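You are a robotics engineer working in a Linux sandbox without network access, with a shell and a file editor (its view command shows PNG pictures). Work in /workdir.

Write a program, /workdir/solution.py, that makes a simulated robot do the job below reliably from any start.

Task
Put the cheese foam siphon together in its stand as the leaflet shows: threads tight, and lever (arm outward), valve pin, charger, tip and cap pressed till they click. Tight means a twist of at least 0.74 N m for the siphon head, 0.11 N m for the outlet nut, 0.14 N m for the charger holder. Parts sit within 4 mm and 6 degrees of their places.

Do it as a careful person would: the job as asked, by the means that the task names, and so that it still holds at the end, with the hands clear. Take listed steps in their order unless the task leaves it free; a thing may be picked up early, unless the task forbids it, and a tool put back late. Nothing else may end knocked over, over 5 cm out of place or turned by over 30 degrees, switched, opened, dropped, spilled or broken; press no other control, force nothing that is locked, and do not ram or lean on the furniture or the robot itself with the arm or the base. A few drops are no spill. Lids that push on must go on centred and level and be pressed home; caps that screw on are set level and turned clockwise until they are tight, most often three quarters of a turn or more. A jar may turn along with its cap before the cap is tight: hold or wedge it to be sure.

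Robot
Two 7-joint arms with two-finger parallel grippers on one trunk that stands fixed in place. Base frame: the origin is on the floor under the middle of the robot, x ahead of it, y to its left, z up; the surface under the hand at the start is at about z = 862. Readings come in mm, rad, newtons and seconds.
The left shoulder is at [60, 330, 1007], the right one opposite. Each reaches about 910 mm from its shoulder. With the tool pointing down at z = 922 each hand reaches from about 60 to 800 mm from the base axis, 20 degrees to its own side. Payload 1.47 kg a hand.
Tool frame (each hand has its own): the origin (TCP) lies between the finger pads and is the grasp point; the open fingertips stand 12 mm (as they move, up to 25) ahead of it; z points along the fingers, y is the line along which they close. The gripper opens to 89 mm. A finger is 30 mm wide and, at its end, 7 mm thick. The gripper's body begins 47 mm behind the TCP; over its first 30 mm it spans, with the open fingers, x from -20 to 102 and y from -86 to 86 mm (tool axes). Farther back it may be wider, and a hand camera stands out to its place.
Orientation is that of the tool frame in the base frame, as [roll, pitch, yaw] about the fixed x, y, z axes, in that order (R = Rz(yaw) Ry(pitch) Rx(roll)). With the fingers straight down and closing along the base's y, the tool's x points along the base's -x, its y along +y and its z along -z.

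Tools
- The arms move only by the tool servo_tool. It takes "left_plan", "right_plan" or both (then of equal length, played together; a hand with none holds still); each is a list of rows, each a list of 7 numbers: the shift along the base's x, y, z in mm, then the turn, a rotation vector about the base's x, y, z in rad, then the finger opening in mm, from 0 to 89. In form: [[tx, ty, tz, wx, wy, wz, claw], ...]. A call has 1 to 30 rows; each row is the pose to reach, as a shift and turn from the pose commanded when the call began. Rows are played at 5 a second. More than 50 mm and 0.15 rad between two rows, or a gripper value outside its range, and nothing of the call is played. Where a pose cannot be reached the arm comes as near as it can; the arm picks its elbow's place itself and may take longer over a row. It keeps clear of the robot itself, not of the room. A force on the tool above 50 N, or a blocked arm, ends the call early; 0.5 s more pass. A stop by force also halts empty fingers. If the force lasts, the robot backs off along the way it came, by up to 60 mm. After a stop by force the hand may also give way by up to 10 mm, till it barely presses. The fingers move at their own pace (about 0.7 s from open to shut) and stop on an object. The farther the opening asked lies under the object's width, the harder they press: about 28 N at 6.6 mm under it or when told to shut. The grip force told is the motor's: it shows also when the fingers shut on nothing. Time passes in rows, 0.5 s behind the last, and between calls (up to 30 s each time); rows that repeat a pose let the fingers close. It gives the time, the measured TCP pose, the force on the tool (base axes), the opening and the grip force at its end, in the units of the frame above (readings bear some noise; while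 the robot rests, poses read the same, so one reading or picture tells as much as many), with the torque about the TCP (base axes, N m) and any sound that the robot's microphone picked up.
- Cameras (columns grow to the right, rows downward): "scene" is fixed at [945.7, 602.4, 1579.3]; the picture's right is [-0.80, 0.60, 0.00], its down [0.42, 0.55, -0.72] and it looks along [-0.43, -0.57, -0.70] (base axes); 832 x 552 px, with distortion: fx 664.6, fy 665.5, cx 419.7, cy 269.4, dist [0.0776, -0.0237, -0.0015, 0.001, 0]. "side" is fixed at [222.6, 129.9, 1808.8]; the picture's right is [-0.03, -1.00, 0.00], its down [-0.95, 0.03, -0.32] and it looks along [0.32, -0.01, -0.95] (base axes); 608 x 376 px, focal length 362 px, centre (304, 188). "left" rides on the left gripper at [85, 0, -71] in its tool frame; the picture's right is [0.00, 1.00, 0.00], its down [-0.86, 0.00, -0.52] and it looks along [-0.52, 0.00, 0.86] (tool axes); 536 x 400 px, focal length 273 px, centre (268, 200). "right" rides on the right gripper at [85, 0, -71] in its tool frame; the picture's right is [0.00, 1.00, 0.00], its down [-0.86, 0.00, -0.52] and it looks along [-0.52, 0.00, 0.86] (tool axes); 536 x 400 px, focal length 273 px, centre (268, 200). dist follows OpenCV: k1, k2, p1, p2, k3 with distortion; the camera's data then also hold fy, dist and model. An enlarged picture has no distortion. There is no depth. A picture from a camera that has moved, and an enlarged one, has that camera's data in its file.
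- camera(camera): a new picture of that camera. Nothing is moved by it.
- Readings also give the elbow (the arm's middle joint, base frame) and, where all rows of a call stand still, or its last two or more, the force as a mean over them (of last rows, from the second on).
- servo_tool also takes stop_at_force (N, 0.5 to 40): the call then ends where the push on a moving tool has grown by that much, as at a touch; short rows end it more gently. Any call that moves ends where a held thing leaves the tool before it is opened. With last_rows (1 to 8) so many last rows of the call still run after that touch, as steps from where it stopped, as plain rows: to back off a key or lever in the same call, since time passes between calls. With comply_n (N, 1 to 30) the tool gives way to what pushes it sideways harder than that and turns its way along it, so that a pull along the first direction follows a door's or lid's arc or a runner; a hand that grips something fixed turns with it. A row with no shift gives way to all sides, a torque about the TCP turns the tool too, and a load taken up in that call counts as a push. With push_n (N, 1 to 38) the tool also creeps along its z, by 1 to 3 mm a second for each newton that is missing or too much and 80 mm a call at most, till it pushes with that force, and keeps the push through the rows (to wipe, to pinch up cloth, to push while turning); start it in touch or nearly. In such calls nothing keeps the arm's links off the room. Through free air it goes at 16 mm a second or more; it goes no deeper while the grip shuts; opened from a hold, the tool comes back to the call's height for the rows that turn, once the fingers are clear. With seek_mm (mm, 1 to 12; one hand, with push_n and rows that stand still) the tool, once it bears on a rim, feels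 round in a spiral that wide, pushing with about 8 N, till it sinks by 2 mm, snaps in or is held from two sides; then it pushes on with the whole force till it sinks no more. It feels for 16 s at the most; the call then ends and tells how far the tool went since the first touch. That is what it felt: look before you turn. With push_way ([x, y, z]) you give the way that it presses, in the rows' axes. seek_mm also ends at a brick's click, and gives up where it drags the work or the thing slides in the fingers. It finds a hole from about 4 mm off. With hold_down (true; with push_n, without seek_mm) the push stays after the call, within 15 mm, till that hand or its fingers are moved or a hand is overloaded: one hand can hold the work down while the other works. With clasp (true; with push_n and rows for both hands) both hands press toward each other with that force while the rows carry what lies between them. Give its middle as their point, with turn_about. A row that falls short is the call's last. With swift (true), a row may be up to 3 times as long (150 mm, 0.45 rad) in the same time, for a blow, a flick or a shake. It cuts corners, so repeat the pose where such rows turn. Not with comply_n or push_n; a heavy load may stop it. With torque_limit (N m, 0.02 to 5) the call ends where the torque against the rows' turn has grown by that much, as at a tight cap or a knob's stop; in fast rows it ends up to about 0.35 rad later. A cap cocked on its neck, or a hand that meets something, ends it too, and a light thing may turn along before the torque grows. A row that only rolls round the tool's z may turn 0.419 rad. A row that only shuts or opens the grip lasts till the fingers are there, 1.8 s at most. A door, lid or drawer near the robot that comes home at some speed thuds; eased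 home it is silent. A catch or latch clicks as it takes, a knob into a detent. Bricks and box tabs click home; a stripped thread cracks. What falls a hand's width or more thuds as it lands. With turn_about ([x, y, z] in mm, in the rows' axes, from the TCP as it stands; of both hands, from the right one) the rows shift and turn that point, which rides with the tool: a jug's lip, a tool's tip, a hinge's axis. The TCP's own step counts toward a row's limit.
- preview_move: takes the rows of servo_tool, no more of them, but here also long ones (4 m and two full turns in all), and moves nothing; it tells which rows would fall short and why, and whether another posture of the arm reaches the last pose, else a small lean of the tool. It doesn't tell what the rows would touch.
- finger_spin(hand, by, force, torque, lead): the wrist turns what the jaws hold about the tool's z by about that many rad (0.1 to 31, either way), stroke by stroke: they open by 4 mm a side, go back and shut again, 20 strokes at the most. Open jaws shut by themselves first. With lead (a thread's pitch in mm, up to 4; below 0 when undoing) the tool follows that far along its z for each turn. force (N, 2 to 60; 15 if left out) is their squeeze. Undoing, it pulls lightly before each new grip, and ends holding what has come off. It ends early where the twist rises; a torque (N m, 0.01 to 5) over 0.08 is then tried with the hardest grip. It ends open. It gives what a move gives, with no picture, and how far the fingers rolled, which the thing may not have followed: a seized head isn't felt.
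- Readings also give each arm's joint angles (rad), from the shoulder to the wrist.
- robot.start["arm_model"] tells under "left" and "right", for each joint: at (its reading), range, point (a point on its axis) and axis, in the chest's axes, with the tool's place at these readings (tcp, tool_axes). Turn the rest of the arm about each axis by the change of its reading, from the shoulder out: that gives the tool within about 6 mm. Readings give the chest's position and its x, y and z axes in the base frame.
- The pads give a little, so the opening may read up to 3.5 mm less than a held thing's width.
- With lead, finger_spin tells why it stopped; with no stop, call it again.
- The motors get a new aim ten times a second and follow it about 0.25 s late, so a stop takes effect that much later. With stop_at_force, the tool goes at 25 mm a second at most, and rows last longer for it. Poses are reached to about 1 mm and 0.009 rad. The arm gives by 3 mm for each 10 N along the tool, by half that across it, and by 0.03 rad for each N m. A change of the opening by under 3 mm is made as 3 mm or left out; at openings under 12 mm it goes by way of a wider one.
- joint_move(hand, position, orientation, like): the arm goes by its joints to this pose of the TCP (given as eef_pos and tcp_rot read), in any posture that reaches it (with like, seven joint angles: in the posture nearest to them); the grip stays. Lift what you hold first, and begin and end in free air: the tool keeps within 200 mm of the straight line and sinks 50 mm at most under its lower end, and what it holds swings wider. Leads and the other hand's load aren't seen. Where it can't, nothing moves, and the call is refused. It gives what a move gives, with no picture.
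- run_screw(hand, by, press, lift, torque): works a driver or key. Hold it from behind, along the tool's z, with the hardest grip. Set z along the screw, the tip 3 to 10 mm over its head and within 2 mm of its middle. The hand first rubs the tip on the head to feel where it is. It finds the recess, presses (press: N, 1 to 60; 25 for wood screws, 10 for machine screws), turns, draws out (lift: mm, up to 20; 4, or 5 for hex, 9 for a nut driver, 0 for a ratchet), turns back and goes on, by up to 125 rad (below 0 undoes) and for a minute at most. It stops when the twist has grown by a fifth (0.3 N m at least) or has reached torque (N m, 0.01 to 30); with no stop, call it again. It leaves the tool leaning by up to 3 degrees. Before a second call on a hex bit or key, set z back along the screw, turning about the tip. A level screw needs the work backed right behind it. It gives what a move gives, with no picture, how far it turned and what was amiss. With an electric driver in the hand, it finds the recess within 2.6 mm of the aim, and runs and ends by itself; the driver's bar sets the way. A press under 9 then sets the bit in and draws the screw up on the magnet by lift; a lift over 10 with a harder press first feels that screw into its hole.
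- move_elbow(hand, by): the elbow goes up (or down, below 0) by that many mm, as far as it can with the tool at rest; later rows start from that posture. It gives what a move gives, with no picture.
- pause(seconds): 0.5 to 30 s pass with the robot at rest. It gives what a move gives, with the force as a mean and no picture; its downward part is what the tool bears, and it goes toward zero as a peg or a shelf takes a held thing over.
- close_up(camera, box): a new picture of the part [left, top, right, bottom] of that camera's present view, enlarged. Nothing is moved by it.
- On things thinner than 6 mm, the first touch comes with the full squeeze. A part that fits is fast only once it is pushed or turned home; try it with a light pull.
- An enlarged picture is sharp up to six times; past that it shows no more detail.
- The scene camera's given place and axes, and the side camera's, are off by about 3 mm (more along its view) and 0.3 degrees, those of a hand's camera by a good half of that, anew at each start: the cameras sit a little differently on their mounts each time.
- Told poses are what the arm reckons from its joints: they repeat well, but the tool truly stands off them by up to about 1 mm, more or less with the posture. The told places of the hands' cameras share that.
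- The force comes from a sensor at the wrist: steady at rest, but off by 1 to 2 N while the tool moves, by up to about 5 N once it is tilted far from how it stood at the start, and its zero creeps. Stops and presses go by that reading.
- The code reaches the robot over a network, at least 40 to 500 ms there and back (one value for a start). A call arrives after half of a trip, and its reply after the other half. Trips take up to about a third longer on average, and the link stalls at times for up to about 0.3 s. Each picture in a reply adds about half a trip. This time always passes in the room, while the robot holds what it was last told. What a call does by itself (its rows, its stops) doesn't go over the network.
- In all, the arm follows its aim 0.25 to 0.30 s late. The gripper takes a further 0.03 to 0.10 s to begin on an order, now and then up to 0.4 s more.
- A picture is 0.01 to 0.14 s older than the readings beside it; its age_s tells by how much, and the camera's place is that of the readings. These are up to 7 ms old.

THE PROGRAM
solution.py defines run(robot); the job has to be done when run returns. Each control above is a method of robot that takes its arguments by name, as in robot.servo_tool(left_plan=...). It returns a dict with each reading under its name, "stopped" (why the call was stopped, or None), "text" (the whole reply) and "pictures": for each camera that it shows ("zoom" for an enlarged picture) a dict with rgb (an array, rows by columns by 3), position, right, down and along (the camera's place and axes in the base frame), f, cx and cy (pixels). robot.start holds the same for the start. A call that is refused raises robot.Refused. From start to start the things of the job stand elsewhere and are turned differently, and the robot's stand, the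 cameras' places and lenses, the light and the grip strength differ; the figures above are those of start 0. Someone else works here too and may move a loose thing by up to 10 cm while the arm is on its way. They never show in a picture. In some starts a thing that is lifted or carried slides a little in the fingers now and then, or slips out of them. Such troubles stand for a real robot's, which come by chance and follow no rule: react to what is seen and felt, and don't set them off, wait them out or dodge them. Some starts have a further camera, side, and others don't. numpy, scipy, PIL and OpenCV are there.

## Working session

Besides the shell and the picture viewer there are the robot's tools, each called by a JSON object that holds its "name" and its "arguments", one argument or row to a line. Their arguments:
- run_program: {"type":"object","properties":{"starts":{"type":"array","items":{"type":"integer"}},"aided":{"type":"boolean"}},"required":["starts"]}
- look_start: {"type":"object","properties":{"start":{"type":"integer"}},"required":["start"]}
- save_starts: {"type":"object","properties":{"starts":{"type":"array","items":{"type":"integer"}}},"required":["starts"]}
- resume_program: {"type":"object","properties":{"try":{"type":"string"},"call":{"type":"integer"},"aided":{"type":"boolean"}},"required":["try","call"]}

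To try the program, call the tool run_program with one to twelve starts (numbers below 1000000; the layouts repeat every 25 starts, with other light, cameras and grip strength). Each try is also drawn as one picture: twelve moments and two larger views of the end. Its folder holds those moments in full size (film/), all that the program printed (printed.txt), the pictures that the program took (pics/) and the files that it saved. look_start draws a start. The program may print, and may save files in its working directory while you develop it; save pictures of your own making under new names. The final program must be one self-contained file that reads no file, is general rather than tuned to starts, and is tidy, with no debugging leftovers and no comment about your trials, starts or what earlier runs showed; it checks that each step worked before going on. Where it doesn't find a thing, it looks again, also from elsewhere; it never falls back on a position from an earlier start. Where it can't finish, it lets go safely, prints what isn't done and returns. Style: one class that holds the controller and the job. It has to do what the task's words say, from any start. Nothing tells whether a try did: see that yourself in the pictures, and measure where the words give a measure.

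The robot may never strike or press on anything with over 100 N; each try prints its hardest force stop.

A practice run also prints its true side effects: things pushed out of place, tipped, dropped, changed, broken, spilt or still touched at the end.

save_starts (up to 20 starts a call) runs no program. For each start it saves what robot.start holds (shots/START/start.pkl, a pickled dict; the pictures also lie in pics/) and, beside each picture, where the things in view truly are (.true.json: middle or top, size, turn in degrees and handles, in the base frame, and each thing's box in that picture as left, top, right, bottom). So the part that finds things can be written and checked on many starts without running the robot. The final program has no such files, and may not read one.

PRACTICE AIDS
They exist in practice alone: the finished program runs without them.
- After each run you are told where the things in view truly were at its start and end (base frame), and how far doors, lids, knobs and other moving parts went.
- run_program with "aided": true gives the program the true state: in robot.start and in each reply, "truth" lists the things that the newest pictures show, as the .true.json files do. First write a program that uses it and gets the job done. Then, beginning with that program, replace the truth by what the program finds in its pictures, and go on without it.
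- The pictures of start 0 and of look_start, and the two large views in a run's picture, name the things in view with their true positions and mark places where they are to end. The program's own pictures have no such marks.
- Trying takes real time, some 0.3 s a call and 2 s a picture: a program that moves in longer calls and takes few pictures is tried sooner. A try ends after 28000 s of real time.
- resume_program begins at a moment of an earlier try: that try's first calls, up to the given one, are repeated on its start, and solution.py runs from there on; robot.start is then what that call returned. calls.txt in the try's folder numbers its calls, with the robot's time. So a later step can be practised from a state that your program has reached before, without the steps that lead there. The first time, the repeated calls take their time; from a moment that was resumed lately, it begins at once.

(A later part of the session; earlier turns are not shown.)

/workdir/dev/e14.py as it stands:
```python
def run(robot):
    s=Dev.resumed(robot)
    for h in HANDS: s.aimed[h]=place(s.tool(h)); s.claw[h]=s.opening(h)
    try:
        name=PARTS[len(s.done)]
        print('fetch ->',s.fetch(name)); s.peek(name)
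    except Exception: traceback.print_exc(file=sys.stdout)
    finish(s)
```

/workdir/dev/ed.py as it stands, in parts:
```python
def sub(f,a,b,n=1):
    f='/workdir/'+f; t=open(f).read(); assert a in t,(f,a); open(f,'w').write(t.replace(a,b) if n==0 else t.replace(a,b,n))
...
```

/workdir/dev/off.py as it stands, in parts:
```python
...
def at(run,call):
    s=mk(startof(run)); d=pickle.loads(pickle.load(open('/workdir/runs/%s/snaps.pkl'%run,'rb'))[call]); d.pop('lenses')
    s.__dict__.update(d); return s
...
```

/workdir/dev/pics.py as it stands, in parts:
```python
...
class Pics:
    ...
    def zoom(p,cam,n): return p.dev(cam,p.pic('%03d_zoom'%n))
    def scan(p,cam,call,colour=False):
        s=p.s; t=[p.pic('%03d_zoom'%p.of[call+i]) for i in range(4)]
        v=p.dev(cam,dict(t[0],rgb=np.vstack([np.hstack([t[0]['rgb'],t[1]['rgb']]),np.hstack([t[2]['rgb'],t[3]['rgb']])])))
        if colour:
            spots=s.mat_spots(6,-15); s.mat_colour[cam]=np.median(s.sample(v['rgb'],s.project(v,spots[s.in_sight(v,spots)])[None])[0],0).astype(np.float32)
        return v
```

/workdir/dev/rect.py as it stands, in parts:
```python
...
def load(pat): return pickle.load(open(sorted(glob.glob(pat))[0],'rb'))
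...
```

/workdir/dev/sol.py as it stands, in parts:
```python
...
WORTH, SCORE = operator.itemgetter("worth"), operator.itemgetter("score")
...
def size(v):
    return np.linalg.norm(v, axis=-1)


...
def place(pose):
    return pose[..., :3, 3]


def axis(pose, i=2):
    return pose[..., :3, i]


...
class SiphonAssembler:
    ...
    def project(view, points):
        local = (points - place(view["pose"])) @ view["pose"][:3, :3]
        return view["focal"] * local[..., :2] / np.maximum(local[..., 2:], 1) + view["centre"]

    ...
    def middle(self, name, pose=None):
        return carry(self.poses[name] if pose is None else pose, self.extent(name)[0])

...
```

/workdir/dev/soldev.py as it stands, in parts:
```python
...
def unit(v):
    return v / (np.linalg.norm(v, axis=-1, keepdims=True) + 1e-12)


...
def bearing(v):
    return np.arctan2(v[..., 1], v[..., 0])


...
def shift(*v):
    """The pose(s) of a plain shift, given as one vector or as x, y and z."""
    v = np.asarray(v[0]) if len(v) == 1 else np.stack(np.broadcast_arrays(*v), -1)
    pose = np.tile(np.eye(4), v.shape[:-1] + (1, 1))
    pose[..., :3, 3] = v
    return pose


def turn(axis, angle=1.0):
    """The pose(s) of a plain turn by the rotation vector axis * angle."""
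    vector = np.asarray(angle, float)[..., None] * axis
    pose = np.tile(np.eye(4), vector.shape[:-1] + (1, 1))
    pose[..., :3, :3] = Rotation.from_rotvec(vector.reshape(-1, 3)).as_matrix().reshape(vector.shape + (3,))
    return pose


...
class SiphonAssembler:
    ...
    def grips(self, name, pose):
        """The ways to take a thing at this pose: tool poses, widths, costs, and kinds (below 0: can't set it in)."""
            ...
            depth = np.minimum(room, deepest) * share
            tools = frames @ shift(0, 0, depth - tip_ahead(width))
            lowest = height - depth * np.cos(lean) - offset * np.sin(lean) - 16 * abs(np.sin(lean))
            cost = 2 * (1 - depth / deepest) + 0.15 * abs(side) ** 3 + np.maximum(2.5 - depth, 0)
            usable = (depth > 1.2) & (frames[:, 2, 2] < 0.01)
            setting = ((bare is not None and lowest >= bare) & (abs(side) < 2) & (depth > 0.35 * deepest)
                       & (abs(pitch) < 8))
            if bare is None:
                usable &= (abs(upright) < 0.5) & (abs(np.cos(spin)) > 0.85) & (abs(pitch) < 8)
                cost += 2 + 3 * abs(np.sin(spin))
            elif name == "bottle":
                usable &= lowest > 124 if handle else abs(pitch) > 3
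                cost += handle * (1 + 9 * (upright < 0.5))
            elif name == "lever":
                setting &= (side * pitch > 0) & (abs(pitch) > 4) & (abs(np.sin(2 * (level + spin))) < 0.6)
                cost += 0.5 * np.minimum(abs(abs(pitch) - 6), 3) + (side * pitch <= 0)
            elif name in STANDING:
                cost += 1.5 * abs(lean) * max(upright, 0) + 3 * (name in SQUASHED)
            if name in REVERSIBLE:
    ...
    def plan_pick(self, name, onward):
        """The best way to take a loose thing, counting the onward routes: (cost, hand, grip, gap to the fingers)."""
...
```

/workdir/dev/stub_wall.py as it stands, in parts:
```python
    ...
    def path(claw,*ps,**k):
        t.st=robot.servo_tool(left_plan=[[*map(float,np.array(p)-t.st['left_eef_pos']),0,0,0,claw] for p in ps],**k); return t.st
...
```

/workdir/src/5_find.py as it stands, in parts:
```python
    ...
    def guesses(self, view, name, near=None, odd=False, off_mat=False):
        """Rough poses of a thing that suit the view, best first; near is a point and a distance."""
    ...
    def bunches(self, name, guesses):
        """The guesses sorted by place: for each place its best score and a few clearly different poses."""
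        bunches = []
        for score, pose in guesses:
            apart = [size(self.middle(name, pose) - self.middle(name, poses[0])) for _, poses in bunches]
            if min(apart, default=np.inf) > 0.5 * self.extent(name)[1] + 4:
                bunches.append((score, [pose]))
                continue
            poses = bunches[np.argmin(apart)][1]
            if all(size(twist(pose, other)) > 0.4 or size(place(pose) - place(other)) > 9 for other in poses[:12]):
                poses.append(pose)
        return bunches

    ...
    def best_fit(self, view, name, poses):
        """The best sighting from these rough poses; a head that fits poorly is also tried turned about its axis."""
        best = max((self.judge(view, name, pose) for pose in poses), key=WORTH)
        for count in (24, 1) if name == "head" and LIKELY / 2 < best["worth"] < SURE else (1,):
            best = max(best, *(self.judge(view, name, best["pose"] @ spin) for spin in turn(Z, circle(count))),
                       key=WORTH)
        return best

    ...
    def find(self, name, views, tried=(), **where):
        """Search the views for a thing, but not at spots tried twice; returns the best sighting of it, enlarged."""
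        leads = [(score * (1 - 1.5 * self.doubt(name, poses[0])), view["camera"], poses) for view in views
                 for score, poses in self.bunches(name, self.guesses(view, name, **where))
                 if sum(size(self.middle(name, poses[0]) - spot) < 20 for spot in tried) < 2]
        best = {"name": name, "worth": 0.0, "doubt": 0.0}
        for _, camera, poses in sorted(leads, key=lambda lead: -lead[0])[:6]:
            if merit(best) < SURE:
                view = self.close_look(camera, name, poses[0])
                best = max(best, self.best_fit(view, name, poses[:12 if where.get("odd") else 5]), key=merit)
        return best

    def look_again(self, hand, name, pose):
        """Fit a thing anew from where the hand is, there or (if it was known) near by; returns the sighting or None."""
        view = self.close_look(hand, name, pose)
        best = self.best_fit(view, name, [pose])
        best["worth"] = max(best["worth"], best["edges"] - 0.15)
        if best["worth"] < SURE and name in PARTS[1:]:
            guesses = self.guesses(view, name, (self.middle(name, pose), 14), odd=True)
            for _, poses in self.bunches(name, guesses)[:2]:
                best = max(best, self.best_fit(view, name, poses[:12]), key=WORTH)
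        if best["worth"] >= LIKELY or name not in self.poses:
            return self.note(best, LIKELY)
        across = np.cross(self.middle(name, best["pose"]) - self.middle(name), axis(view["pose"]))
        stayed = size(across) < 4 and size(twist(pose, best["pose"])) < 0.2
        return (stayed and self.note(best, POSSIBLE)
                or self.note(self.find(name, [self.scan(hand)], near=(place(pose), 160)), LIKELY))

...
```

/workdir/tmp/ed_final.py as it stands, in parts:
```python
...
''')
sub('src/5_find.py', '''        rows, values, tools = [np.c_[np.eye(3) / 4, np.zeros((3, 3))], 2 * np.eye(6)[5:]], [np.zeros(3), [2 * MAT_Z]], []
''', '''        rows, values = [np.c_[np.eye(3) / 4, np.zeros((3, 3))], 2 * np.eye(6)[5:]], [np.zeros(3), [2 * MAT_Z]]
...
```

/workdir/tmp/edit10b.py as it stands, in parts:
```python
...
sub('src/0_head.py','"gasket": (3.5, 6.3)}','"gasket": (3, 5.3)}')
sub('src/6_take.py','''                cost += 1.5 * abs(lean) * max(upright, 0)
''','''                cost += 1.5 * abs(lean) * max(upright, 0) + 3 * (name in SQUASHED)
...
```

```bash
cd /workdir && cp dev/soldev.py tmp/soldev_old.py && python - <<'E'
import sys; sys.path.insert(0,'dev')
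from ed import sub
sub('src/6_take.py','''                usable &= (abs(upright) < 0.5) & (abs(np.cos(spin)) > 0.85) & (abs(pitch) < 8)
                cost += 2 + 3 * abs(np.sin(spin))
''','''                usable &= (abs(upright) < 0.5) & (abs(np.cos(spin)) > 0.85)
                cost += 2 + 8 * abs(np.sin(spin))
''')
E
dev/mk e14 083_start292 320; cat > dev/t_reach.py <<'E'
import sys
if sys.argv[1]=='old':
    import importlib.util as u; sp=u.spec_from_file_location('soldev','/workdir/tmp/soldev_old.py'); m=u.module_from_spec(sp); sys.modules['soldev']=m; sp.loader.exec_module(m)
from pics import *
s=at('083_start292',320); del s.poses['leaflet']
way=unit(np.array([700,-150,0.])); base=s.shoulder['left']*(X+Y)+862*Z
s.mat=shift(base+760*way)@turn(Z,bearing(way)); s.shoulder['right']=s.shoulder['right']
s.effort=lambda *a,**k:0; s.ways_down=lambda *a:(None,{})
for name in ('lever','pin','charger','tip'):
    rests=s.rests(name); old=s.poses.get(name); out=[]
    for r in rests[:24:2]:
        best='  -  '
        for d in (870,850,830,810,790,770):
            s.poses[name]=shift(base+d*way)@r
            c,h,i,g=s.plan_pick(name,s.ways_down)
            if h and c<12:
                t,w,cs,k=s.grips(name,s.poses[name]); best='%d/%d%s'%(d,(abs(k[i])-1)//120,'*'*int(abs(t[i][2,1])>0.25)); break
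        out.append(best)
    print(sys.argv[1],name,*out,flush=True); s.poses[name]=old
E
cd dev; (python t_reach.py old > ../tmp/o1 2>&1 & python t_reach.py new > ../tmp/o2 2>&1; wait); cat ../tmp/o1 ../tmp/o2
```

```text
old lever 790/4 810/4* 850/0 870/0 870/0 870/4 870/4 870/3 870/3 870/0 850/0 810/4*
old pin 850/0 810/0 850/1 870/1 810/0 870/0 870/0 830/0   -     -   810/0 850/0
old charger 870/1 870/1 870/2 870/2 850/0 870/0 870/0 870/0 790/0* 790/1* 850/1 870/1
old tip 870/0 870/0 870/1 870/1 850/0 870/0 870/0 850/0 810/0* 790/0* 850/0 870/0
new lever 870/4 870/3 870/3 870/0 870/0 870/4 870/4 870/3 870/3 870/0 870/4 870/4
new pin 850/0 810/0 850/1 870/1 810/0 870/0 870/0 830/0 850/1 870/1 810/0 850/0
new charger 870/1 870/1 870/2 870/2 850/0 870/0 870/0 870/0 870/2 870/2 850/1 870/1
new tip 870/0 870/0 870/1 870/1 850/0 870/0 870/0 850/0 870/1 870/1 850/0 870/0
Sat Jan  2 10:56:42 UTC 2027
```

{"name": "resume_program", "arguments": {
  "try": "083_start292",
  "call": 320,
  "aided": true
}}

```text
start 292: the program ran to its end; ended at 980 s after 172 calls; force stops 0; side effects: siphon lever is still touched; picture: runs/086_start292/film.png
truly, at the start (base frame, mm): siphon stand middle [671.0, 95.0, 881.0], turned -130.0 degrees; siphon bottle middle [833.0, 158.0, 934.0], turned 92.0 degrees; neck sieve middle [460.0, 56.0, 871.0], turned 106.0 degrees; head gasket middle [655.0, 297.0, 867.0], turned 99.0 degrees; siphon head middle [770.0, 264.0, 884.0], turned -43.0 degrees; siphon lever middle [816.0, 58.0, 868.0], turned -50.0 degrees; brass valve pin middle [314.0, -59.0, 866.0], turned -18.0 degrees; outlet nut middle [595.0, 220.0, 873.0], turned -60.0 degrees; gas charger middle [501.0, -223.0, 876.0], turned -21.0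 degrees; charger holder middle [427.0, -80.0, 875.0], turned -34.0 degrees; foam tip middle [569.0, 58.0, 871.0], turned 55.0 degrees; tip cap middle [634.0, -8.0, 871.0], turned -83.0 degrees; small drying block middle [554.0, -161.0, 878.0], turned -127.0 degrees
truly, at the end (base frame, mm): siphon stand middle [440.0, -81.0, 881.0], turned -131.0 degrees; siphon bottle middle [439.0, -80.0, 942.0], turned 101.0 degrees; siphon head middle [439.0, -80.0, 1025.0], turned -98.0 degrees; siphon lever middle [522.0, 66.0, 928.0], turned -42.0 degrees; brass valve pin middle [314.0, -59.0, 866.0], turned -18.0 degrees; outlet nut middle [595.0, 220.0, 873.0], turned -60.0 degrees; gas charger middle [501.0, -223.0, 876.0], turned -21.0 degrees; charger holder middle [509.0, 151.0, 875.0], turned -133.0 degrees; foam tip middle [400.0, 40.0, 872.0], turned -31.0 degrees; tip cap middle [344.0, -12.0, 871.0], turned -54.0 degrees; small drying block middle [554.0, -161.0, 878.0], turned -127.0 degrees; leaflet middle [799.0, -242.0, 983.0], turned -145.0 degrees
 928.0] yaw -42.0 tilt 94 [917.0, 939.0]
real 271 s, in calls 238 s, cpu 34 s, pictures 26, 189 MB
```

```bash
cd /workdir && grep -v '^#' runs/086_start292/printed.txt | grep -v '^ *$' | cut -c1-150 | head -90; grep -n 'c0 ->' runs/086_start292/printed.txt | cut -c1-150 | head
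```

```text
  > plan_pick lever (inf, None, None, None)  
~~~~~ lever call 320 real 0
  > plan_pick lever (np.float64(5.155177126334029), 'left', np.int64(43794), 16)  
   seen lever v1 worth 1.00 score 0.72 shown 0.85 [819.1  58.8 864.6] err [ 4.1  1.5 -3.5] tilt 92/93
  > pick lever True  
  > put_down lever True  
      truth lever [515.0, 73.0, 868.0] yaw -38.0 tilt 93 [857.0, 878.0]
  > relay lever True  
  > plan_pick lever (np.float64(1.526767529533723), 'left', np.int64(1890), 16)  
  > crown right -1.439896632895322  
  > turn_siphon right True  
   seen lever v4 worth 1.09 score 0.78 shown 1.00 [517.4  72.4 867.4] err [ 3.3  0.3 -0.6] tilt 93/93
  > pick lever False FAILED 
   seen lever v5 worth 0.84 score 0.68 shown 1.00 [518.3  73.  867.1] err [ 4.2  0.9 -0.9] tilt 93/93
  > examine lever True  
  > plan_pick lever (np.float64(1.636903696186323), 'left', np.int64(6336), 16)  
   seen lever v6 worth 0.73 score 0.60 shown 0.82 [514.3  75.1 868.4] err [0.1 3.  0.4] tilt 94/93
  > pick lever False FAILED 
   seen lever v7 worth 0.89 score 0.69 shown 1.00 [515.3  76.4 866.6] err [ 1.2  4.3 -1.4] tilt 92/93
  > examine lever True  
  > plan_pick lever (np.float64(3.6822100641179762), 'left', np.int64(1891), 16)  
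   seen lever v8 worth 1.08 score 0.78 shown 1.00 [517.7  72.6 867.7] err [ 3.6  0.5 -0.3] tilt 93/93
  > pick lever False FAILED 
   seen lever v9 worth 0.88 score 0.70 shown 1.00 [518.4  74.1 866.8] err [ 4.3  2.  -1.2] tilt 93/93
  > examine lever True  
  > plan_pick lever (np.float64(4.317345272599754), 'left', np.int64(6371), 16)  
  > crown right -0.5235987755982983  
  > turn_siphon right True  
   seen lever v16 worth 0.78 score 0.64 shown 0.80 [514.1  74.8 868.6] err [0.  2.7 0.6] tilt 93/93
  > pick lever False FAILED 
   seen lever v17 worth 0.84 score 0.69 shown 1.00 [515.1  76.3 866.6] err [ 1.   4.2 -1.4] tilt 92/93
  > examine lever True  
  > plan_pick lever (np.float64(6.256347730658618), 'left', np.int64(6337), 16)  
  > crown right 0.2617993877991496  
  > turn_siphon right True  
   seen lever v22 worth 0.82 score 0.70 shown 0.72 [513.7  74.6 867. ] err [-0.4  2.5 -1. ] tilt 91/93
  > pick lever False FAILED 
   seen lever v23 worth 0.87 score 0.70 shown 1.00 [515.3  76.4 866.6] err [ 1.1  4.3 -1.4] tilt 93/93
  > examine lever True  
  > plan_pick lever (np.float64(6.683499621192523), 'left', np.int64(1891), 16)  
   seen lever v24 worth 1.04 score 0.75 shown 1.00 [517.6  72.6 867.6] err [ 3.4  0.5 -0.4] tilt 93/93
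  > pick lever False FAILED 
   seen lever v25 worth 0.94 score 0.74 shown 1.00 [525.   68.4 866.6] err [ 3.9  2.2 -1.3] tilt 93/93
  > examine lever True  
  > plan_pick lever (np.float64(0.8386994049048582), 'left', np.int64(1890), 16)  
   seen lever v26 worth 1.03 score 0.74 shown 1.00 [524.5  66.7 867.6] err [ 3.4  0.6 -0.4] tilt 93/93
  > pick lever True  
  > fetch lever left  
fetch -> left
      truth lever [522.0, 66.0, 928.0] yaw -42.0 tilt 94 [917.0, 939.0]
real 271 s, in calls 238 s, cpu 34 s, pictures 26, 189 MB
11:#328 t668 close_in<pick l 0,0,0 r0.00 c0 -> 808.3,59.9,892.1 F -0.4,0.2,-1.5 M -0.21,-0.09,0.08 w10.5 g28 (1s)
12:#329 t670 pick<relay l -6.5,18.5,56.7 r0.00 c0 -> 801.8,78.6,947.6 F -0.3,0.3,-2 M -0.24,-0.09,0.06 w10 g28 (2s)
34:#347 t704 turn_siphon<face r 0,0,0 r0.00 c0 -> 439.3,-80,1038.4 F 0.3,-1.2,-0.2 M 0.15,0.01,0.01 w57.5 g28 (3s)
35:#348 t707 turn_siphon<face r 0,0,0 r1.44 c0 -> 439.2,-79.6,1038.6 F 1.1,-1.8,0 M 0.04,-0.11,0.02 w57.5 g27 (7s)
38:#351 t714 turn_siphon<face r 0,0,0 r0.00 c0 -> 439.6,-80.2,1038.6 F -0.1,-1.7,1.9 M 0.15,-0.02,0 w58.1 g27 (3s)
39:#352 t717 turn_siphon<face r 0,0,0 r1.44 c0 -> 439.7,-79.9,1038.2 F -0.7,-1.6,0.5 M 0.08,-0.03,0 w58.1 g28 (7s)
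98:#402 t808 turn_siphon<face r 0,0,0 r0.00 c0 -> 440.3,-81.2,1038.7 F -1.5,0.3,0.4 M 0.2,0.03,0 w58.1 g28 (2s)
99:#403 t810 turn_siphon<face r 0,0,0 r0.52 c0 -> 440.3,-81.2,1038.5 F 0,0.6,-0.3 M 0.06,-0.04,-0.01 w58.1 g28 (3s)
140:#445 t893 turn_siphon<face r 0,0,0 r0.00 c0 -> 440.4,-80.5,1038.3 F 0,-0.1,0.2 M 0.05,-0.1,0.03 w57.5 g28 (5s)
141:#446 t895 turn_siphon<face r 0,0,0 r0.26 c0 -> 439.5,-80.2,1038.2 F 1.2,0.1,-0.3 M 0.14,-0.08,-0.01 w57.5 g27 (3s)
```

```bash
cd /workdir && cat src/8_fasten.py
```

```text
    # ------------------------------------------------------------------ screwing and pressing

    def holds_on_bottle(self, name):
        """Routes to hold the bottle from the side, and the options to rate them with."""
        height, lean, depth, spin = grid((58, 70, 82, 94), (1.25, 1.42, 1.57), (7, 12), circle(36))
        grips = (shift(place(self.poses["bottle"])) @ shift(0, 0, height) @ turn(Z, spin) @ turn(Y, -lean)
                 @ turn(X, np.pi) @ shift(0, 0, depth - tip_ahead(WIDTHS["bottle"])))
        camera = carry(grips, box_corners(hand_boxes(0)[8:9])) - place(self.crowns(name)[0])
        swept = np.stack([0 * camera[..., 0], size(camera[..., :2]), -camera[..., 2]], -1).reshape(-1, 3)
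        gaps = box_distance(swept, hand_boxes(WIDTHS[name] + 10)).reshape(len(grips), -1).min(1)
        return grips[:, None] @ shift(0, 0, (-70, -35, 0)), {
            "costs": np.clip(6 - gaps, 0, 15) / 3 + 2 / depth, "opening": 89, "room": 4, "ignore": ("bottle",)}

    def steady(self, hand, name):
        """Hold the bottle while a part is screwed on; tells whether the hand has it."""
        routes, options = self.holds_on_bottle(name)
        self.set_jaws(hand, 89)
        index = self.reach(hand, routes, **options)
        if index is None:
            return False
        self.slide(hand, routes[index, -1], pace=5, stop_at_force=6)
        self.nudge(hand, claw=0)
        return abs(self.opening(hand) - WIDTHS["bottle"]) < 4

    def crowns(self, name):
        """Tool poses to turn a built part from above."""
        level = CROWN[name] + tip_ahead(WIDTHS[name])
        return shift(place(self.poses[name]) + level * Z) @ turn(Z, circle(24)) @ turn(X, np.pi)

    def crown(self, hand, name, stroke):
        """Put the open fingers round a built part from above; returns how much of the stroke there is room for."""
        if not self.set_jaws(hand, WIDTHS[name] + 10):
            return 0
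        for angle in (stroke, stroke / 2, stroke / 4):
            steps = np.r_[shift(0, 0, [-45]), turn(Z, np.linspace(0, -1.05 * angle, 9))]
            index = self.reach(hand, self.crowns(name)[:, None] @ steps, ignore=(name, *PARTS[1:5]), room=-4)
            if index is not None:
                goal = self.crowns(name)[index]
                self.slide(hand, goal @ shift(0, 0, -30))
                self.centre(hand, name)
                goal[:2, 3] = self.poses[name][:2, 3]
                return 0 if self.slide(hand, goal, pace=5, stop_at_force=6)["stopped"] else angle
        return 0

    def centre(self, hand, name):
        """See from this hand just where a built part stands; tells whether it is seen."""
        group = {other: self.poses[other] for other in (name, *self.built[3:])}
        view = self.close_look(hand, name, group[name])
        sighting = self.sight(view, group, np.diag([2, 2, 0.1, 0.002, 0.002, 0.06]))
        if sighting["score"] > 0.3:
            self.move_built(name, sighting["pose"])
        return sighting["score"] > 0.3

    def settle_gasket(self):
        """Centre a gasket that has caught on the rim, by closing the fingers round the bottle's neck both ways."""
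        hand = self.nearer_hand()
        angle = self.crown(hand, "gasket", np.pi / 2)
        gap = self.opening(hand)
        for rotation in (0, angle) if angle else ():
            self.nudge(hand, rotation=rotation * Z)
            self.nudge(hand, claw=0)
            self.nudge(hand, claw=gap)
        self.nudge(hand, 45 * Z, pace=15)

    def nearer_hand(self):
        """The hand that is nearer to the siphon, once the other one has made way."""
        hand = min(HANDS, key=lambda hand: size(self.shoulder[hand] - place(self.poses["stand"])))
        self.park(OTHER[hand])
        return hand

    def torque(self, hand):
        return self.state[hand + "_ft_torque"][2]

    def roll(self, hand, angle, **options):
        """Roll the downward tool round its own z; the angle counts as seen from above."""
        return self.nudge(hand, rotation=angle * Z, **{"swing": 0.4, **options})

    def wind(self, hand, name, stroke):
        """Turn the part between the fingers clockwise, stroke by stroke, till it is tight; tells whether it is."""
        start, gap = self.joints(hand)[6], self.opening(hand)
        for count in range(1, int(36 / -stroke)):
            idle = self.torque(hand)
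            self.nudge(hand, claw=0)
            reply = self.roll(hand, stroke, by=0.35 * stroke * Z, swing=0.4 if count * stroke > -12 else 0.2,
                              torque_limit=max(0.3 * TIGHT[name], 0.1))
            twists = [self.torque(hand)]
            if reply["stopped"] or twists[0] - idle > 0.08:
                while len(twists) < 16 and twists[-1] - idle < 1.2 * TIGHT[name] + 0.05:
                    self.roll(hand, -0.03)
                    twists.append(self.torque(hand))
            self.nudge(hand, claw=gap)
            reached = max(twists) - (idle + self.torque(hand)) / 2
            if reached > 1.05 * TIGHT[name] + 0.03:
                print(f"The {name} is tight at {reached:.2f} N m.")
                return True
            self.roll(hand, (self.joints(hand)[6] - start) * JOINT_SIGNS[hand][6])
        return False

    def screw(self, name):
        """Screw a part tight with one hand while the other holds the bottle; tells whether it is tight."""
        routes, options = self.holds_on_bottle(name)
        hand = min(HANDS, key=lambda hand: self.effort(OTHER[hand], routes, **options)
                   + self.effort(hand, shift(45 * Z) @ self.crowns(name), ignore=self.built))
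        self.park(hand)
        stroke = self.steady(OTHER[hand], name) and self.crown(hand, name, STROKE)
        tight = stroke and self.wind(hand, name, stroke)
        self.nudge(hand, 45 * Z, pace=15)
        self.let_go(OTHER[hand], 70)
        return tight and (name != "head" or self.read_turn(hand))

    def read_turn(self, hand):
        """See how the head's bosses stand, from this hand or else from aside; tells whether they are seen."""
        if self.fit_turn([self.close_look(hand, "head", self.poses["head"])], circle(24)):
            return True
        for looker in (OTHER[hand], hand):
            self.park(OTHER[looker])
            views = self.gather(looker, "head", self.middle("head"), self.extent("head")[1] + 12, [], 2)
            if views and self.fit_turn(views, circle(24)):
                return True
        return False

    def turn_siphon(self, hand, angle):
        """Turn head and bottle in the stand with this hand; tells whether they stand as wanted."""
        room = self.crown(hand, "head", angle / np.ceil(abs(angle) / 2))
        if not room:
            return False
        count = round(angle / room)
        gap = self.opening(hand)
        for stroke in range(count):
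            if stroke:
                self.nudge(hand, rotation=-angle / count * Z)
            self.nudge(hand, claw=0)
            self.nudge(hand, rotation=angle / count * Z)
            self.nudge(hand, claw=gap)
        self.poses["head"] = self.poses["head"] @ turn(Z, angle)
        self.nudge(hand, 55 * Z)
        return self.read_turn(hand)

    def face(self, hand, within):
        """Turn the siphon so that this hand can set the lever on, and the outlet is easy to get at."""
        routes, options = self.ways_in("lever", within)
        head = self.poses["head"]
        outlet_away = np.cos(bearing(-axis(head, 0)) + circle(24) - bearing(place(head)))
        index = self.foresee(hand, routes, costs=0.5 * outlet_away + 0.4 * (circle(24) > 0), **options)[0][1]
        if index:
            self.turn_siphon(self.nearer_hand(), wrap(circle(24)[index]))

    def lever_swings(self, beyond):
        """Routes that take the loose lever from above and swing its arm outward, and by this angle beyond."""
        grips = shift(28.5, 0, tip_ahead(8) - 5) @ turn(Z, circle(2)) @ turn(X, np.pi)
        start, goal = self.poses["lever"] @ grips, self.seat("lever") @ turn(Z, beyond) @ grips
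        return np.stack([shift(45 * Z) @ start, start, goal], 1)

    def point_lever(self):
        """See whether the loose lever's arm points outward, and swing it there if not; tells whether it does."""
        beyond, swung = 0.0, False
        for allowed in (0.03, 0.04, 0.05, 0.06, 0.07):
            if self.sits("lever") is None:
                break
            short = self.offset("lever", self.poses["lever"])[1][2]
            if abs(short) < allowed:
                return True
            beyond = np.clip(beyond + 0.7 * short * swung, -0.15, 0.15)
            hand, index = self.bring(self.lever_swings(beyond), 26, ignore=("lever",), room=0)
            if index is None:
                break
            self.centre(hand, "head")
            _, start, goal = self.lever_swings(beyond)[index]
            swung = not self.slide(hand, start, pace=5, stop_at_force=5)["stopped"]
            if swung:
                self.nudge(hand, claw=0)
                self.slide(hand, goal, pace=2, swing=0.07, torque_limit=0.5)
            self.let_go(hand)
        return False

    def press(self, name):
        """Press a part home from above with shut fingers; tells whether it bears a hard push down on its seat."""
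        top = place(self.seat(name)) + (PROFILES[name][-1][1] + tip_ahead(0)) * Z
        spin, aside = grid(circle(24), (0, -8, 8))
        tools = shift(top) @ turn(Z, spin) @ turn(X, np.pi) @ shift(aside, 0, 0)
        routes = shift(0, 0, (45, 0)) @ tools[:, None]
        hand, index = self.bring(routes, 0, costs=abs(aside) / 30, ignore=(name,), room=1)
        if index is None:
            return False
        before = place(self.seat(name))
        self.centre(hand, "head")
        goal = shift(place(self.seat(name)) - before) @ tools[index]
        self.slide(hand, shift((SEATS[name][3] + 2) * Z) @ goal, pace=5, stop_at_force=5)
        self.nudge(hand, (goal[2, 3] - 2 - self.tool(hand)[2, 3]) * Z, pace=1.5, stop_at_force=4)
        for push in (14, 26, 38):
            self.nudge(hand, rest=5, push_n=push)
        home = self.force(hand)[2] > 33 and self.tool(hand)[2, 3] < goal[2, 3] + (4 if self.clicks else 1.5)
        if home:
            print(f"The {name} is pressed home, {'with' if self.clicks else 'without'} a click.")
        self.nudge(hand, (SEATS[name][3] + 35 + 0.7 * self.force(hand)[2]) * Z, pace=15)
        return home
```

```bash
cd /workdir && grep -v '^ *$' runs/086_start292/printed.txt | sed -n '44,88p;152,190p' | cut -c1-175
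```

```text
#357 t727 park<pick r jm [ 367. -498. 1157.] q [-0.5 -0.4 -0.   1.9 -0.   1.7  0. ] 
#358 t728 set_jaws<pick l 0,0,0 r0.00 c24 -> 367.3,497.5,1157 F -0.5,-0.2,-1.3 M 0.06,-0.15,0.03 w22.4 g0 (1s)
#359 t731 pick<fetch l jm [ 505.  338. 1078.] q [-0.  -0.3  0.   2.1  0.   1.1 -0.9] 
#360 t733 pick<fetch l jm [524. 100. 943.] q [ 0.4  0.2  0.   1.9  0.   1.1 -1.8] 
   seen lever v4 worth 1.09 score 0.78 shown 1.00 [517.4  72.4 867.4] err [ 3.3  0.3 -0.6] tilt 93/93
#362 t737 close_in<pick l 1.3,-2.9,-30.6 r0.04 c24 stop=6 -> 525.3,97.7,912.8 F -0.3,-0.1,-1.3 M 0.01,-0.04,0.04 w22.4 g0 (2s)
#363 t738 close_in<pick l -1.2,-0.5,-22.3 r0.01 c24 stop=6 -> 525.5,97.3,912.5 F -0.1,-0.3,-0.7 M 0.04,0,0.04 w22.4 g0 (1s) stopped in row 3 (left hand): touch
#364 t739 pick<fetch l 0,0,0 r0.00 c24 -> 525.3,97.3,912.5 F 0,-0.3,-1.1 M 0.03,0.01,0.04 w22.4 g0 (1s)
#365 t741 pick<fetch l 0.1,0.1,55 r0.00 c24 -> 524.8,97.4,967.9 F -0.8,-0.2,-1.5 M 0.03,-0.12,0.03 w22.4 g0 (1s)
  > pick lever False FAILED 
#366 t742 set_jaws<overlook l 0,0,0 r0.00 c89 -> 525.1,97.7,967.4 F -0.2,0.1,-1.4 M -0.02,-0.03,0.04 w88.8 g0 (1s)
#367 t744 overlook<examine l jm [536. 109. 999.] q [ 0.2  0.2  0.   1.7  0.5  1.4 -2. ] 
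   seen lever v5 worth 0.84 score 0.68 shown 1.00 [518.3  73.  867.1] err [ 4.2  0.9 -0.9] tilt 93/93
  > examine lever True  
  > plan_pick lever (np.float64(1.636903696186323), 'left', np.int64(6336), 16)  
#369 t747 set_jaws<pick l 0,0,0 r0.00 c24 -> 536.1,108.4,999.8 F -0.2,0.1,-1.4 M -0.11,0.03,0.05 w23.5 g0 (1s)
#370 t749 pick<fetch l jm [532. 108. 980.] q [ 0.3  0.2 -0.   1.7  0.4  1.3 -1.2] 
#371 t751 pick<fetch l jm [529. 107. 964.] q [ 0.3  0.2  0.   1.8  0.2  1.2 -0.3] 
#372 t753 pick<fetch l jm [527. 104. 952.] q [ 0.4  0.2 -0.   1.8  0.1  1.2  0.5] 
#373 t755 pick<fetch l jm [525.  98. 943.] q [ 0.5  0.2  0.   1.9 -0.   1.1  1.3] 
   seen lever v6 worth 0.73 score 0.60 shown 0.82 [514.3  75.1 868.4] err [0.1 3.  0.4] tilt 94/93
#375 t761 close_in<pick l -4.2,2.2,-30.1 r0.01 c24 stop=6 -> 520.8,100,912.6 F -0.3,-0.1,-1.2 M 0.02,-0.03,0.04 w23.5 g0 (3s)
#376 t762 close_in<pick l 0.5,-0.3,-22.1 r0.01 c24 stop=6 -> 521.5,99.7,912.4 F -0.4,-0.2,-1 M 0.02,-0.06,0.04 w23.5 g0 (1s) stopped in row 3 (left hand): touch
#377 t764 pick<fetch l 0,0,0 r0.00 c24 -> 521.4,99.7,912.4 F -0.1,-0.2,-1 M 0.01,-0.01,0.04 w23.5 g0 (1s)
#378 t765 pick<fetch l 0.1,0.1,55 r0.00 c24 -> 521.6,100.5,966.8 F -0.3,-0.1,-1.9 M 0,-0.05,0.04 w23.5 g0 (1s)
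  > pick lever False FAILED 
#379 t766 set_jaws<overlook l 0,0,0 r0.00 c89 -> 520.8,99.8,967.5 F -0.3,-0.1,-1.3 M 0.01,-0.04,0.03 w88.8 g0 (1s)
#380 t768 overlook<examine l jm [471.  77. 999.] q [ 0.6 -0.2  0.   2.3 -0.4  0.7  0.9] 
   seen lever v7 worth 0.89 score 0.69 shown 1.00 [515.3  76.4 866.6] err [ 1.2  4.3 -1.4] tilt 92/93
  > examine lever True  
  > plan_pick lever (np.float64(3.6822100641179762), 'left', np.int64(1891), 16)  
#382 t771 set_jaws<pick l 0,0,0 r0.00 c24 -> 471.2,76.8,999.2 F -0.5,0,-1.2 M 0,-0.14,0.05 w24.3 g0 (1s)
#383 t773 pick<fetch l jm [493.  97. 971.] q [ 0.6 -0.1 -0.   2.2 -0.2  0.7 -0.5] 
#384 t775 pick<fetch l jm [503. 105. 956.] q [ 0.6 -0.  -0.1  2.2 -0.1  0.8 -1.2] 
#385 t777 pick<fetch l jm [512. 110. 944.] q [ 0.6  0.  -0.1  2.1  0.1  0.8 -1.9] 
   seen lever v8 worth 1.08 score 0.78 shown 1.00 [517.7  72.6 867.7] err [ 3.6  0.5 -0.3] tilt 93/93
#387 t782 close_in<pick l 5.8,-7.5,-29.2 r0.00 c24 stop=6 -> 517.8,102.8,914.9 F 0,0,-1 M -0.02,-0.03,0.04 w24.3 g0 (2s)
#388 t783 close_in<pick l 3.1,-2.4,-22.6 r0.00 c24 stop=6 -> 518.2,102.6,914.4 F -0.2,0,-1.1 M -0.02,-0.05,0.04 w24.3 g0 (1s) stopped in row 3 (left hand): touch
#389 t784 pick<fetch l 0,0,0 r0.00 c24 -> 517.4,101.8,914.6 F -0.3,0.2,-1.3 M -0.05,-0.06,0.04 w24.3 g0 (1s)
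#390 t786 pick<fetch l -7.3,6.1,54.2 r0.00 c24 -> 509.8,108.1,968.7 F -0.6,0.4,-1.4 M -0.07,-0.1,0.05 w24.3 g0 (1s)
  > pick lever False FAILED 
#391 t787 set_jaws<overlook l 0,0,0 r0.00 c89 -> 510.1,107.9,968.9 F -0.3,0,-1.3 M -0.03,-0.06,0.04 w88.8 g0 (1s)
#392 t789 overlook<examine l jm [514. 114. 999.] q [ 0.5 -0.  -0.2  2.1  0.5  1.  -1.6] 
   seen lever v9 worth 0.88 score 0.70 shown 1.00 [518.4  74.1 866.8] err [ 4.3  2.  -1.2] tilt 93/93
  > examine lever True  
#459 t923 pick<fetch l jm [448.  59. 971.] q [ 0.2 -0.   0.2  2.1  0.8  1.1 -0.1] 
#460 t925 pick<fetch l jm [512. 110. 944.] q [0.2 0.  0.2 2.1 0.1 0.8 1.3] 
   seen lever v22 worth 0.82 score 0.70 shown 0.72 [513.7  74.6 867. ] err [-0.4  2.5 -1. ] tilt 91/93
#462 t928 close_in<pick l 2.8,-4,-30 r0.01 c24 stop=6 -> 514.8,106.3,914.1 F -0.8,0.1,-0.8 M 0.01,-0.07,0.06 w23.5 g0 (1s)
#463 t930 close_in<pick l 2.7,-3.3,-21.8 r0.00 c24 stop=6 -> 515.2,106.6,914 F -0.5,-0.1,-1.3 M -0.02,-0.1,0.05 w23.5 g0 (1s) stopped in row 3 (left hand): touch
#464 t931 pick<fetch l 0,0,0 r0.00 c24 -> 514.3,106,913.9 F -0.4,-0.1,-1.2 M -0.01,-0.08,0.05 w23.5 g0 (1s)
#465 t932 pick<fetch l -7.3,6.2,54.2 r0.00 c24 -> 507.4,112.7,967.9 F -0.7,-0.2,-1.7 M 0.01,-0.12,0.05 w23.5 g0 (1s)
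  > pick lever False FAILED 
#466 t934 set_jaws<overlook l 0,0,0 r0.00 c89 -> 507.4,112.3,968.3 F -0.7,-0.3,-1.5 M 0.02,-0.13,0.05 w88.8 g0 (1s)
#467 t936 overlook<examine l jm [471.  77. 999.] q [ 0.6 -0.2  0.   2.3 -0.4  0.7  0.9] 
   seen lever v23 worth 0.87 score 0.70 shown 1.00 [515.3  76.4 866.6] err [ 1.1  4.3 -1.4] tilt 93/93
  > examine lever True  
  > plan_pick lever (np.float64(6.683499621192523), 'left', np.int64(1891), 16)  
#469 t939 set_jaws<pick l 0,0,0 r0.00 c24 -> 471.3,77.2,998.8 F -0.5,-0.3,-1.1 M 0.04,-0.13,0.06 w24 g0 (2s)
#470 t941 pick<fetch l jm [483.  88. 985.] q [ 0.6 -0.2  0.   2.3 -0.3  0.7  0.2] 
#471 t943 pick<fetch l jm [493.  97. 970.] q [ 0.6 -0.1 -0.1  2.2 -0.2  0.7 -0.5] 
#472 t945 pick<fetch l jm [503. 105. 956.] q [ 0.6 -0.  -0.1  2.2 -0.1  0.8 -1.2] 
#473 t946 pick<fetch l jm [512. 110. 944.] q [ 0.6  0.  -0.1  2.1  0.1  0.8 -1.9] 
   seen lever v24 worth 1.04 score 0.75 shown 1.00 [517.6  72.6 867.6] err [ 3.4  0.5 -0.4] tilt 93/93
#475 t950 close_in<pick l 5.5,-8.1,-29.8 r0.00 c24 stop=6 -> 517.6,102.2,913.9 F -0.5,-0.4,-1.2 M 0.04,-0.08,0.06 w24 g0 (2s)
#476 t952 close_in<pick l 3.2,-1.9,-21.6 r0.01 c24 stop=6 -> 520,100.5,891.9 F -0.5,-0.3,-1.1 M 0.02,-0.08,0.06 w24 g0 (2s)
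#477 t953 close_in<pick l 1.1,-0.5,-2.5 r0.00 c24 stop=6 -> 521.4,99.8,890.1 F -0.8,-0.5,-1.1 M 0.06,-0.15,0.07 w24 g0 (1s)
#478 t954 close_in<pick l 0,0,0 r0.00 c0 -> 522.1,100,892.5 F -1.4,-0.2,3.2 M -0.06,-0.08,0.05 w0 g22 (1s)
#479 t956 pick<fetch l 0,0,0 r0.00 c24 -> 521.8,100.1,889.4 F -0.7,-0.1,-1.1 M 0,-0.11,0.06 w24 g0 (1s)
#480 t957 pick<fetch l -7.3,6.1,54.2 r0.00 c24 -> 514.5,105.8,944.8 F -0.4,-0.4,-1.3 M 0.04,-0.08,0.06 w24 g0 (1s)
  > pick lever False FAILED 
#481 t959 set_jaws<overlook l 0,0,0 r0.00 c89 -> 514.4,105.7,944.4 F -0.5,-0.4,-1.3 M 0.05,-0.09,0.07 w88.8 g0 (1s)
#482 t962 overlook<examine l jm [514. 114. 999.] q [ 0.5 -0.  -0.2  2.1  0.5  1.  -1.6] 
   seen lever v25 worth 0.94 score 0.74 shown 1.00 [525.   68.4 866.6] err [ 3.9  2.2 -1.3] tilt 93/93
  > examine lever True  
  > plan_pick lever (np.float64(0.8386994049048582), 'left', np.int64(1890), 16)  
#484 t966 set_jaws<pick l 0,0,0 r0.00 c24 -> 514.4,113.3,999.3 F -0.8,-0.1,-1.4 M -0.07,-0.08,0.1 w24.3 g0 (3s)
#485 t969 pick<fetch l jm [529.  89. 947.] q [ 0.5  0.2  0.   1.9 -0.1  1.1 -1.8] 
   seen lever v26 worth 1.03 score 0.74 shown 1.00 [524.5  66.7 867.6] err [ 3.4  0.6 -0.4] tilt 93/93
#487 t972 close_in<pick l 2.4,1,-34.6 r0.07 c24 stop=6 -> 532.1,90.6,912.8 F -0.6,-0.8,-1 M 0.12,-0.08,0.05 w24.3 g0 (2s)
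#488 t974 close_in<pick l 0,0.6,-22.3 r0.01 c24 stop=6 -> 531.6,90.9,890.6 F -0.9,-0.3,-1.4 M 0.05,-0.12,0.05 w24.3 g0 (1s)
#489 t975 close_in<pick l 0.5,0.3,-3.1 r0.01 c24 stop=6 -> 532.3,91.6,886.8 F -0.5,-0.4,-1.4 M 0.07,-0.07,0.05 w24.3 g0 (1s)
#490 t977 close_in<pick l 0,0,0 r0.00 c0 -> 532.4,91.8,887.9 F -0.5,-0.4,-1.4 M 0.07,-0.07,0.04 w8.9 g28 (1s)
#491 t979 pick<fetch l 0,0,60 r0.00 c0 -> 532.1,91.5,948.1 F -0.8,-0.5,-1.5 M 0.07,-0.12,0.04 w8.9 g28 (2s)
```

```bash
cd /workdir && sed -i "s/print('fetch ->',s.fetch(name))/print('install ->',s.install(name)); s.withdraw()/" dev/e14.py && dev/mk e14 083_start297 193
```

```text
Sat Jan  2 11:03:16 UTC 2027
```

{"name": "resume_program", "arguments": {
  "try": "083_start297",
  "call": 193,
  "aided": true
}}

```text
start 297: the program ran to its end; ended at 553 s after 182 calls; force stops 0; side effects: none; picture: runs/087_start297/film.png
truly, at the start (base frame, mm): siphon stand middle [370.0, -23.0, 881.0], turned -65.0 degrees; siphon bottle middle [586.0, 79.0, 934.0], turned -129.0 degrees; neck sieve middle [733.0, 73.0, 871.0], turned -78.0 degrees; head gasket middle [522.0, 199.0, 867.0], turned -4.0 degrees; siphon head middle [732.0, 182.0, 884.0], turned -54.0 degrees; siphon lever middle [521.0, -238.0, 868.0], turned -171.0 degrees; brass valve pin middle [633.0, 190.0, 866.0], turned -90.0 degrees; outlet nut middle [632.0, 12.0, 873.0], turned -64.0 degrees; gas charger middle [466.0, -110.0, 871.0], turned 163.0 degrees; charger holder middle [540.0, -41.0, 875.0], turned 144.0 degrees; foam tip middle [620.0, -124.0, 871.0], turned 114.0 degrees; tip cap middle [655.0, -59.0, 871.0], turned -132.0 degrees; small drying block middle [476.0, -193.0, 878.0], turned -135.0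 degrees
truly, at the end (base frame, mm): siphon stand middle [370.0, -23.0, 881.0], turned -65.0 degrees; siphon bottle middle [370.0, -23.0, 942.0], turned -106.0 degrees; neck sieve middle [370.0, -23.0, 1010.0], turned -112.0 degrees; head gasket middle [370.0, -23.0, 1018.0], turned -49.0 degrees; siphon head middle [370.0, -23.0, 1025.0], turned 28.0 degrees; siphon lever middle [521.0, -238.0, 868.0], turned -171.0 degrees; brass valve pin middle [633.0, 190.0, 866.0], turned -90.0 degrees; outlet nut middle [632.0, 12.0, 873.0], turned -64.0 degrees; gas charger middle [466.0, -110.0, 871.0], turned 163.0 degrees; charger holder middle [540.0, -41.0, 875.0], turned 144.0 degrees; foam tip middle [620.0, -124.0, 871.0], turned 114.0 degrees; tip cap middle [655.0, -59.0, 871.0], turned -132.0 degrees; small drying block middle [476.0, -193.0, 878.0], turned -135.0 degrees
1025.0] yaw 28.0 tilt 0 [1003.0, 1047.0]
real 368 s, in calls 300 s, cpu 69 s, pictures 76, 263 MB
```

```bash
cd /workdir && grep -v '^#' runs/087_start297/printed.txt | grep -v '^ *$' | cut -c1-170 | head -70
```

```text
===== head call 193 real 0
   NOT seen head v1 worth 0.00 score 0.01 shown 1.00 [732.5 181.9 884.1] err [ -24.5 -100.1    4.2] tilt 0/19
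  > examine head None FAILED 
   NOT seen head v6 worth 0.14 score 0.12 shown 0.41 [358.5 -50.  881.6] err [-398.5 -332.     1.7] tilt 0/19
   NOT seen head v19 worth 0.13 score 0.20 shown 1.00 [ 399.9 -304.1  891.7] err [-357.1 -586.1   11.7] tilt 85/19
  > examine head None FAILED 
   NOT seen head v26 worth 0.17 score 0.10 shown 0.67 [362.1 -59.5 885.3] err [-394.9 -341.5    5.3] tilt 0/19
   NOT seen head v49 worth 0.19 score 0.13 shown 0.55 [340.7 -30.7 881.9] err [-416.3 -312.7    1.9] tilt 0/19
   NOT seen head v67 worth 0.02 score 0.05 shown 0.99 [ 493.9 -222.7  892.6] err [-263.1 -504.7   12.6] tilt 105/19
  > examine head None FAILED 
   seen head v68 worth 1.00 score 0.55 shown 1.00 [757.6 283.7 881.4] err [0.6 1.7 1.4] tilt 19/19
  > examine head True  
   seen head v68 worth 1.00 score 0.55 shown 1.00 [757.6 283.7 881.4] err [0.6 1.7 1.4] tilt 19/19
  > hunt  True  
  > plan_pick head (np.float64(1.1512526622118435), 'left', np.int64(3399), 16)  
   seen head v69 worth 1.16 score 0.64 shown 1.00 [757.8 284.1 881.3] err [0.8 2.1 1.4] tilt 19/19
  > pick head True  
  > fetch head left  
   measure head [70, 71, 72] score 0.50 part moved [-0.06  2.25 -1.42] [ 0.   -0.   -0.04] siphon moved [0.15 1.44 0.43] [-0.] offset [  0.18  -1.32 -29.19] [-0.01 -0.   
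  > line_up head True  
  > lower head True  
      truth head [369.0, -23.0, 1032.0] yaw -142.0 tilt 0 [1010.0, 1054.0]
  > set_in head True  
  > steady left True  
  > crown right -3.6  
The head is tight at 0.95 N m.
  > screw head True  
   measure head [75, 76] score 0.54 part moved [-0.26  1.05  0.39] [0. 0. 0.] siphon moved [0.17 0.45 0.42] [-0.] offset [ 0.15 -0.07  0.03] [-0. -0.  0.] err [-0.5  2.2 
  > sits head True  
      truth head [370.0, -23.0, 1025.0] yaw 28.0 tilt 0 [1003.0, 1047.0]
  > install head True  
install -> True
      truth head [370.0, -23.0, 1025.0] yaw 28.0 tilt 0 [1003.0, 1047.0]
real 368 s, in calls 300 s, cpu 69 s, pictures 76, 263 MB
```

```bash
cd /workdir && python - <<'E'
import sys; sys.path.insert(0,'dev')
from ed import sub
sub('src/5_find.py','''> 9 for other in poses[:12]):''','''> 9 for other in poses[:24]):''')
sub('src/5_find.py','''poses[:12 if where.get("odd") else 5]''','''poses[:24 if where.get("odd") else 5]''')
sub('src/5_find.py','''self.best_fit(view, name, poses[:12]), key=WORTH)''','''self.best_fit(view, name, poses[:24]), key=WORTH)''')
E
dev/mk e7; cat > dev/t_297.py <<'E'
from pics import *
np.set_printoptions(precision=2,suppress=True,linewidth=170)
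p=Pics('083_start297'); s=p.s
p.scan('left',13,True); p.scan('right',19,True)
T=np.array([757,282,880.])
import glob
V=[load(f) for f in sorted(glob.glob('/workdir/runs/087_start297/v*_left_scan.pkl'))]
Zs=[load(f) for f in sorted(glob.glob('/workdir/runs/087_start297/v*_left_head.pkl'))]
cases=[(p.scan('left',196),p.zoom('left',242)),(p.scan('left',270),p.zoom('left',318))]
for v in V:
    zs=[z for z in Zs if size(place(z['pose']-v['pose']))<1 and abs(s.project(z,T)-(268,200)).max()<90]
    if zs: cases.append((v,zs[0]))
for v,z in cases:
 print('view',place(v['pose']))
 for odd,off in ((1,0),(1,1)):
  for k,(sc,ps) in enumerate(s.bunches('head',s.guesses(v,'head',odd=odd,off_mat=off))[:2]):
    m=s.middle('head',ps[0])
    if size((m-T)[:2])<20:
        t=time.time(); f=s.best_fit(z,'head',ps[:24])
        print('  ',odd,off,k,round(sc,2),m.round(),len(ps),'fit worth %.2f'%f['worth'],axis(f['pose']),'%.1fs'%(time.time()-t))
E
cd dev; python t_297.py
```

```text
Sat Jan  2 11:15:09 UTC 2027
view [ 669.3  136.6 1240.8]
   1 0 0 0.49 [750. 272. 884.] 94 fit worth 0.38 [-0.01  0.01 -1.  ] 1.3s
   1 1 0 0.47 [757. 285. 872.] 56 fit worth 1.02 [0.23 0.23 0.95] 1.6s
view [ 651.   246.4 1181.7]
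   1 0 0 0.54 [754. 282. 872.] 34 fit worth 0.96 [0.23 0.23 0.95] 1.6s
   1 0 1 0.41 [747. 276. 893.] 55 fit worth 0.28 [-0.39  0.05  0.92] 0.8s
   1 1 0 0.47 [760. 282. 881.] 152 fit worth 0.96 [0.23 0.23 0.95] 1.6s
view [ 670.2  136.  1242. ]
   1 0 0 0.48 [754. 282. 872.] 18 fit worth 0.99 [0.23 0.23 0.95] 1.9s
   1 0 1 0.42 [754. 276. 893.] 30 fit worth 0.99 [0.23 0.23 0.95] 2.3s
   1 1 0 0.48 [757. 285. 872.] 51 fit worth 0.99 [0.23 0.23 0.95] 2.2s
view [ 652.3  239.8 1182.2]
   1 0 0 0.53 [754. 282. 872.] 60 fit worth 0.98 [0.23 0.23 0.95] 2.3s
   1 0 1 0.39 [747. 282. 893.] 120 fit worth 0.28 [-0.41 -0.12  0.9 ] 1.1s
   1 1 0 0.48 [760. 282. 872.] 146 fit worth 0.98 [0.23 0.23 0.95] 2.2s
```

```bash
cd /workdir && dev/mk && awk 'length>120' solution.py | wc -l; cp solution.py tmp/final_v11.py; rm -rf tmp/src_v11; cp -r src tmp/src_v11; diff tmp/final_v10.py solution.py
```

```text
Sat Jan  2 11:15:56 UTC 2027
0
1070c1070
<             round_about = abs(tilt[2, 2]) > 0.999 and name not in ("head", "lever", "block")
---
>             round_about = abs(tilt[2, 2]) > 0.999 and name not in ("lever", "block") and (odd or name != "head")
1125c1125
<             if all(size(twist(pose, other)) > 0.4 or size(place(pose) - place(other)) > 9 for other in poses[:12]):
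---
>             if all(size(twist(pose, other)) > 0.4 or size(place(pose) - place(other)) > 9 for other in poses[:24]):
1181a1182
>         """The best sighting from these rough poses; a head that fits poorly is also tried turned about its axis."""
1183c1184,1187
<         return max(best, self.judge(view, name, best["pose"]), key=WORTH)
---
>         for count in (24, 1) if name == "head" and LIKELY / 2 < best["worth"] < SURE else (1,):
>             best = max(best, *(self.judge(view, name, best["pose"] @ spin) for spin in turn(Z, circle(count))),
>                        key=WORTH)
>         return best
1205c1209
<                 best = max(best, self.best_fit(view, name, poses[:12 if where.get("odd") else 5]), key=merit)
---
>                 best = max(best, self.best_fit(view, name, poses[:24 if where.get("odd") else 5]), key=merit)
1216c1220
<                 best = max(best, self.best_fit(view, name, poses[:12]), key=WORTH)
---
>                 best = max(best, self.best_fit(view, name, poses[:24]), key=WORTH)
1362,1363c1366,1367
<                 usable &= (abs(upright) < 0.5) & (abs(np.cos(spin)) > 0.85) & (abs(pitch) < 8)
<                 cost += 2 + 3 * abs(np.sin(spin))
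---
>                 usable &= (abs(upright) < 0.5) & (abs(np.cos(spin)) > 0.85)
>                 cost += 2 + 8 * abs(np.sin(spin))
```

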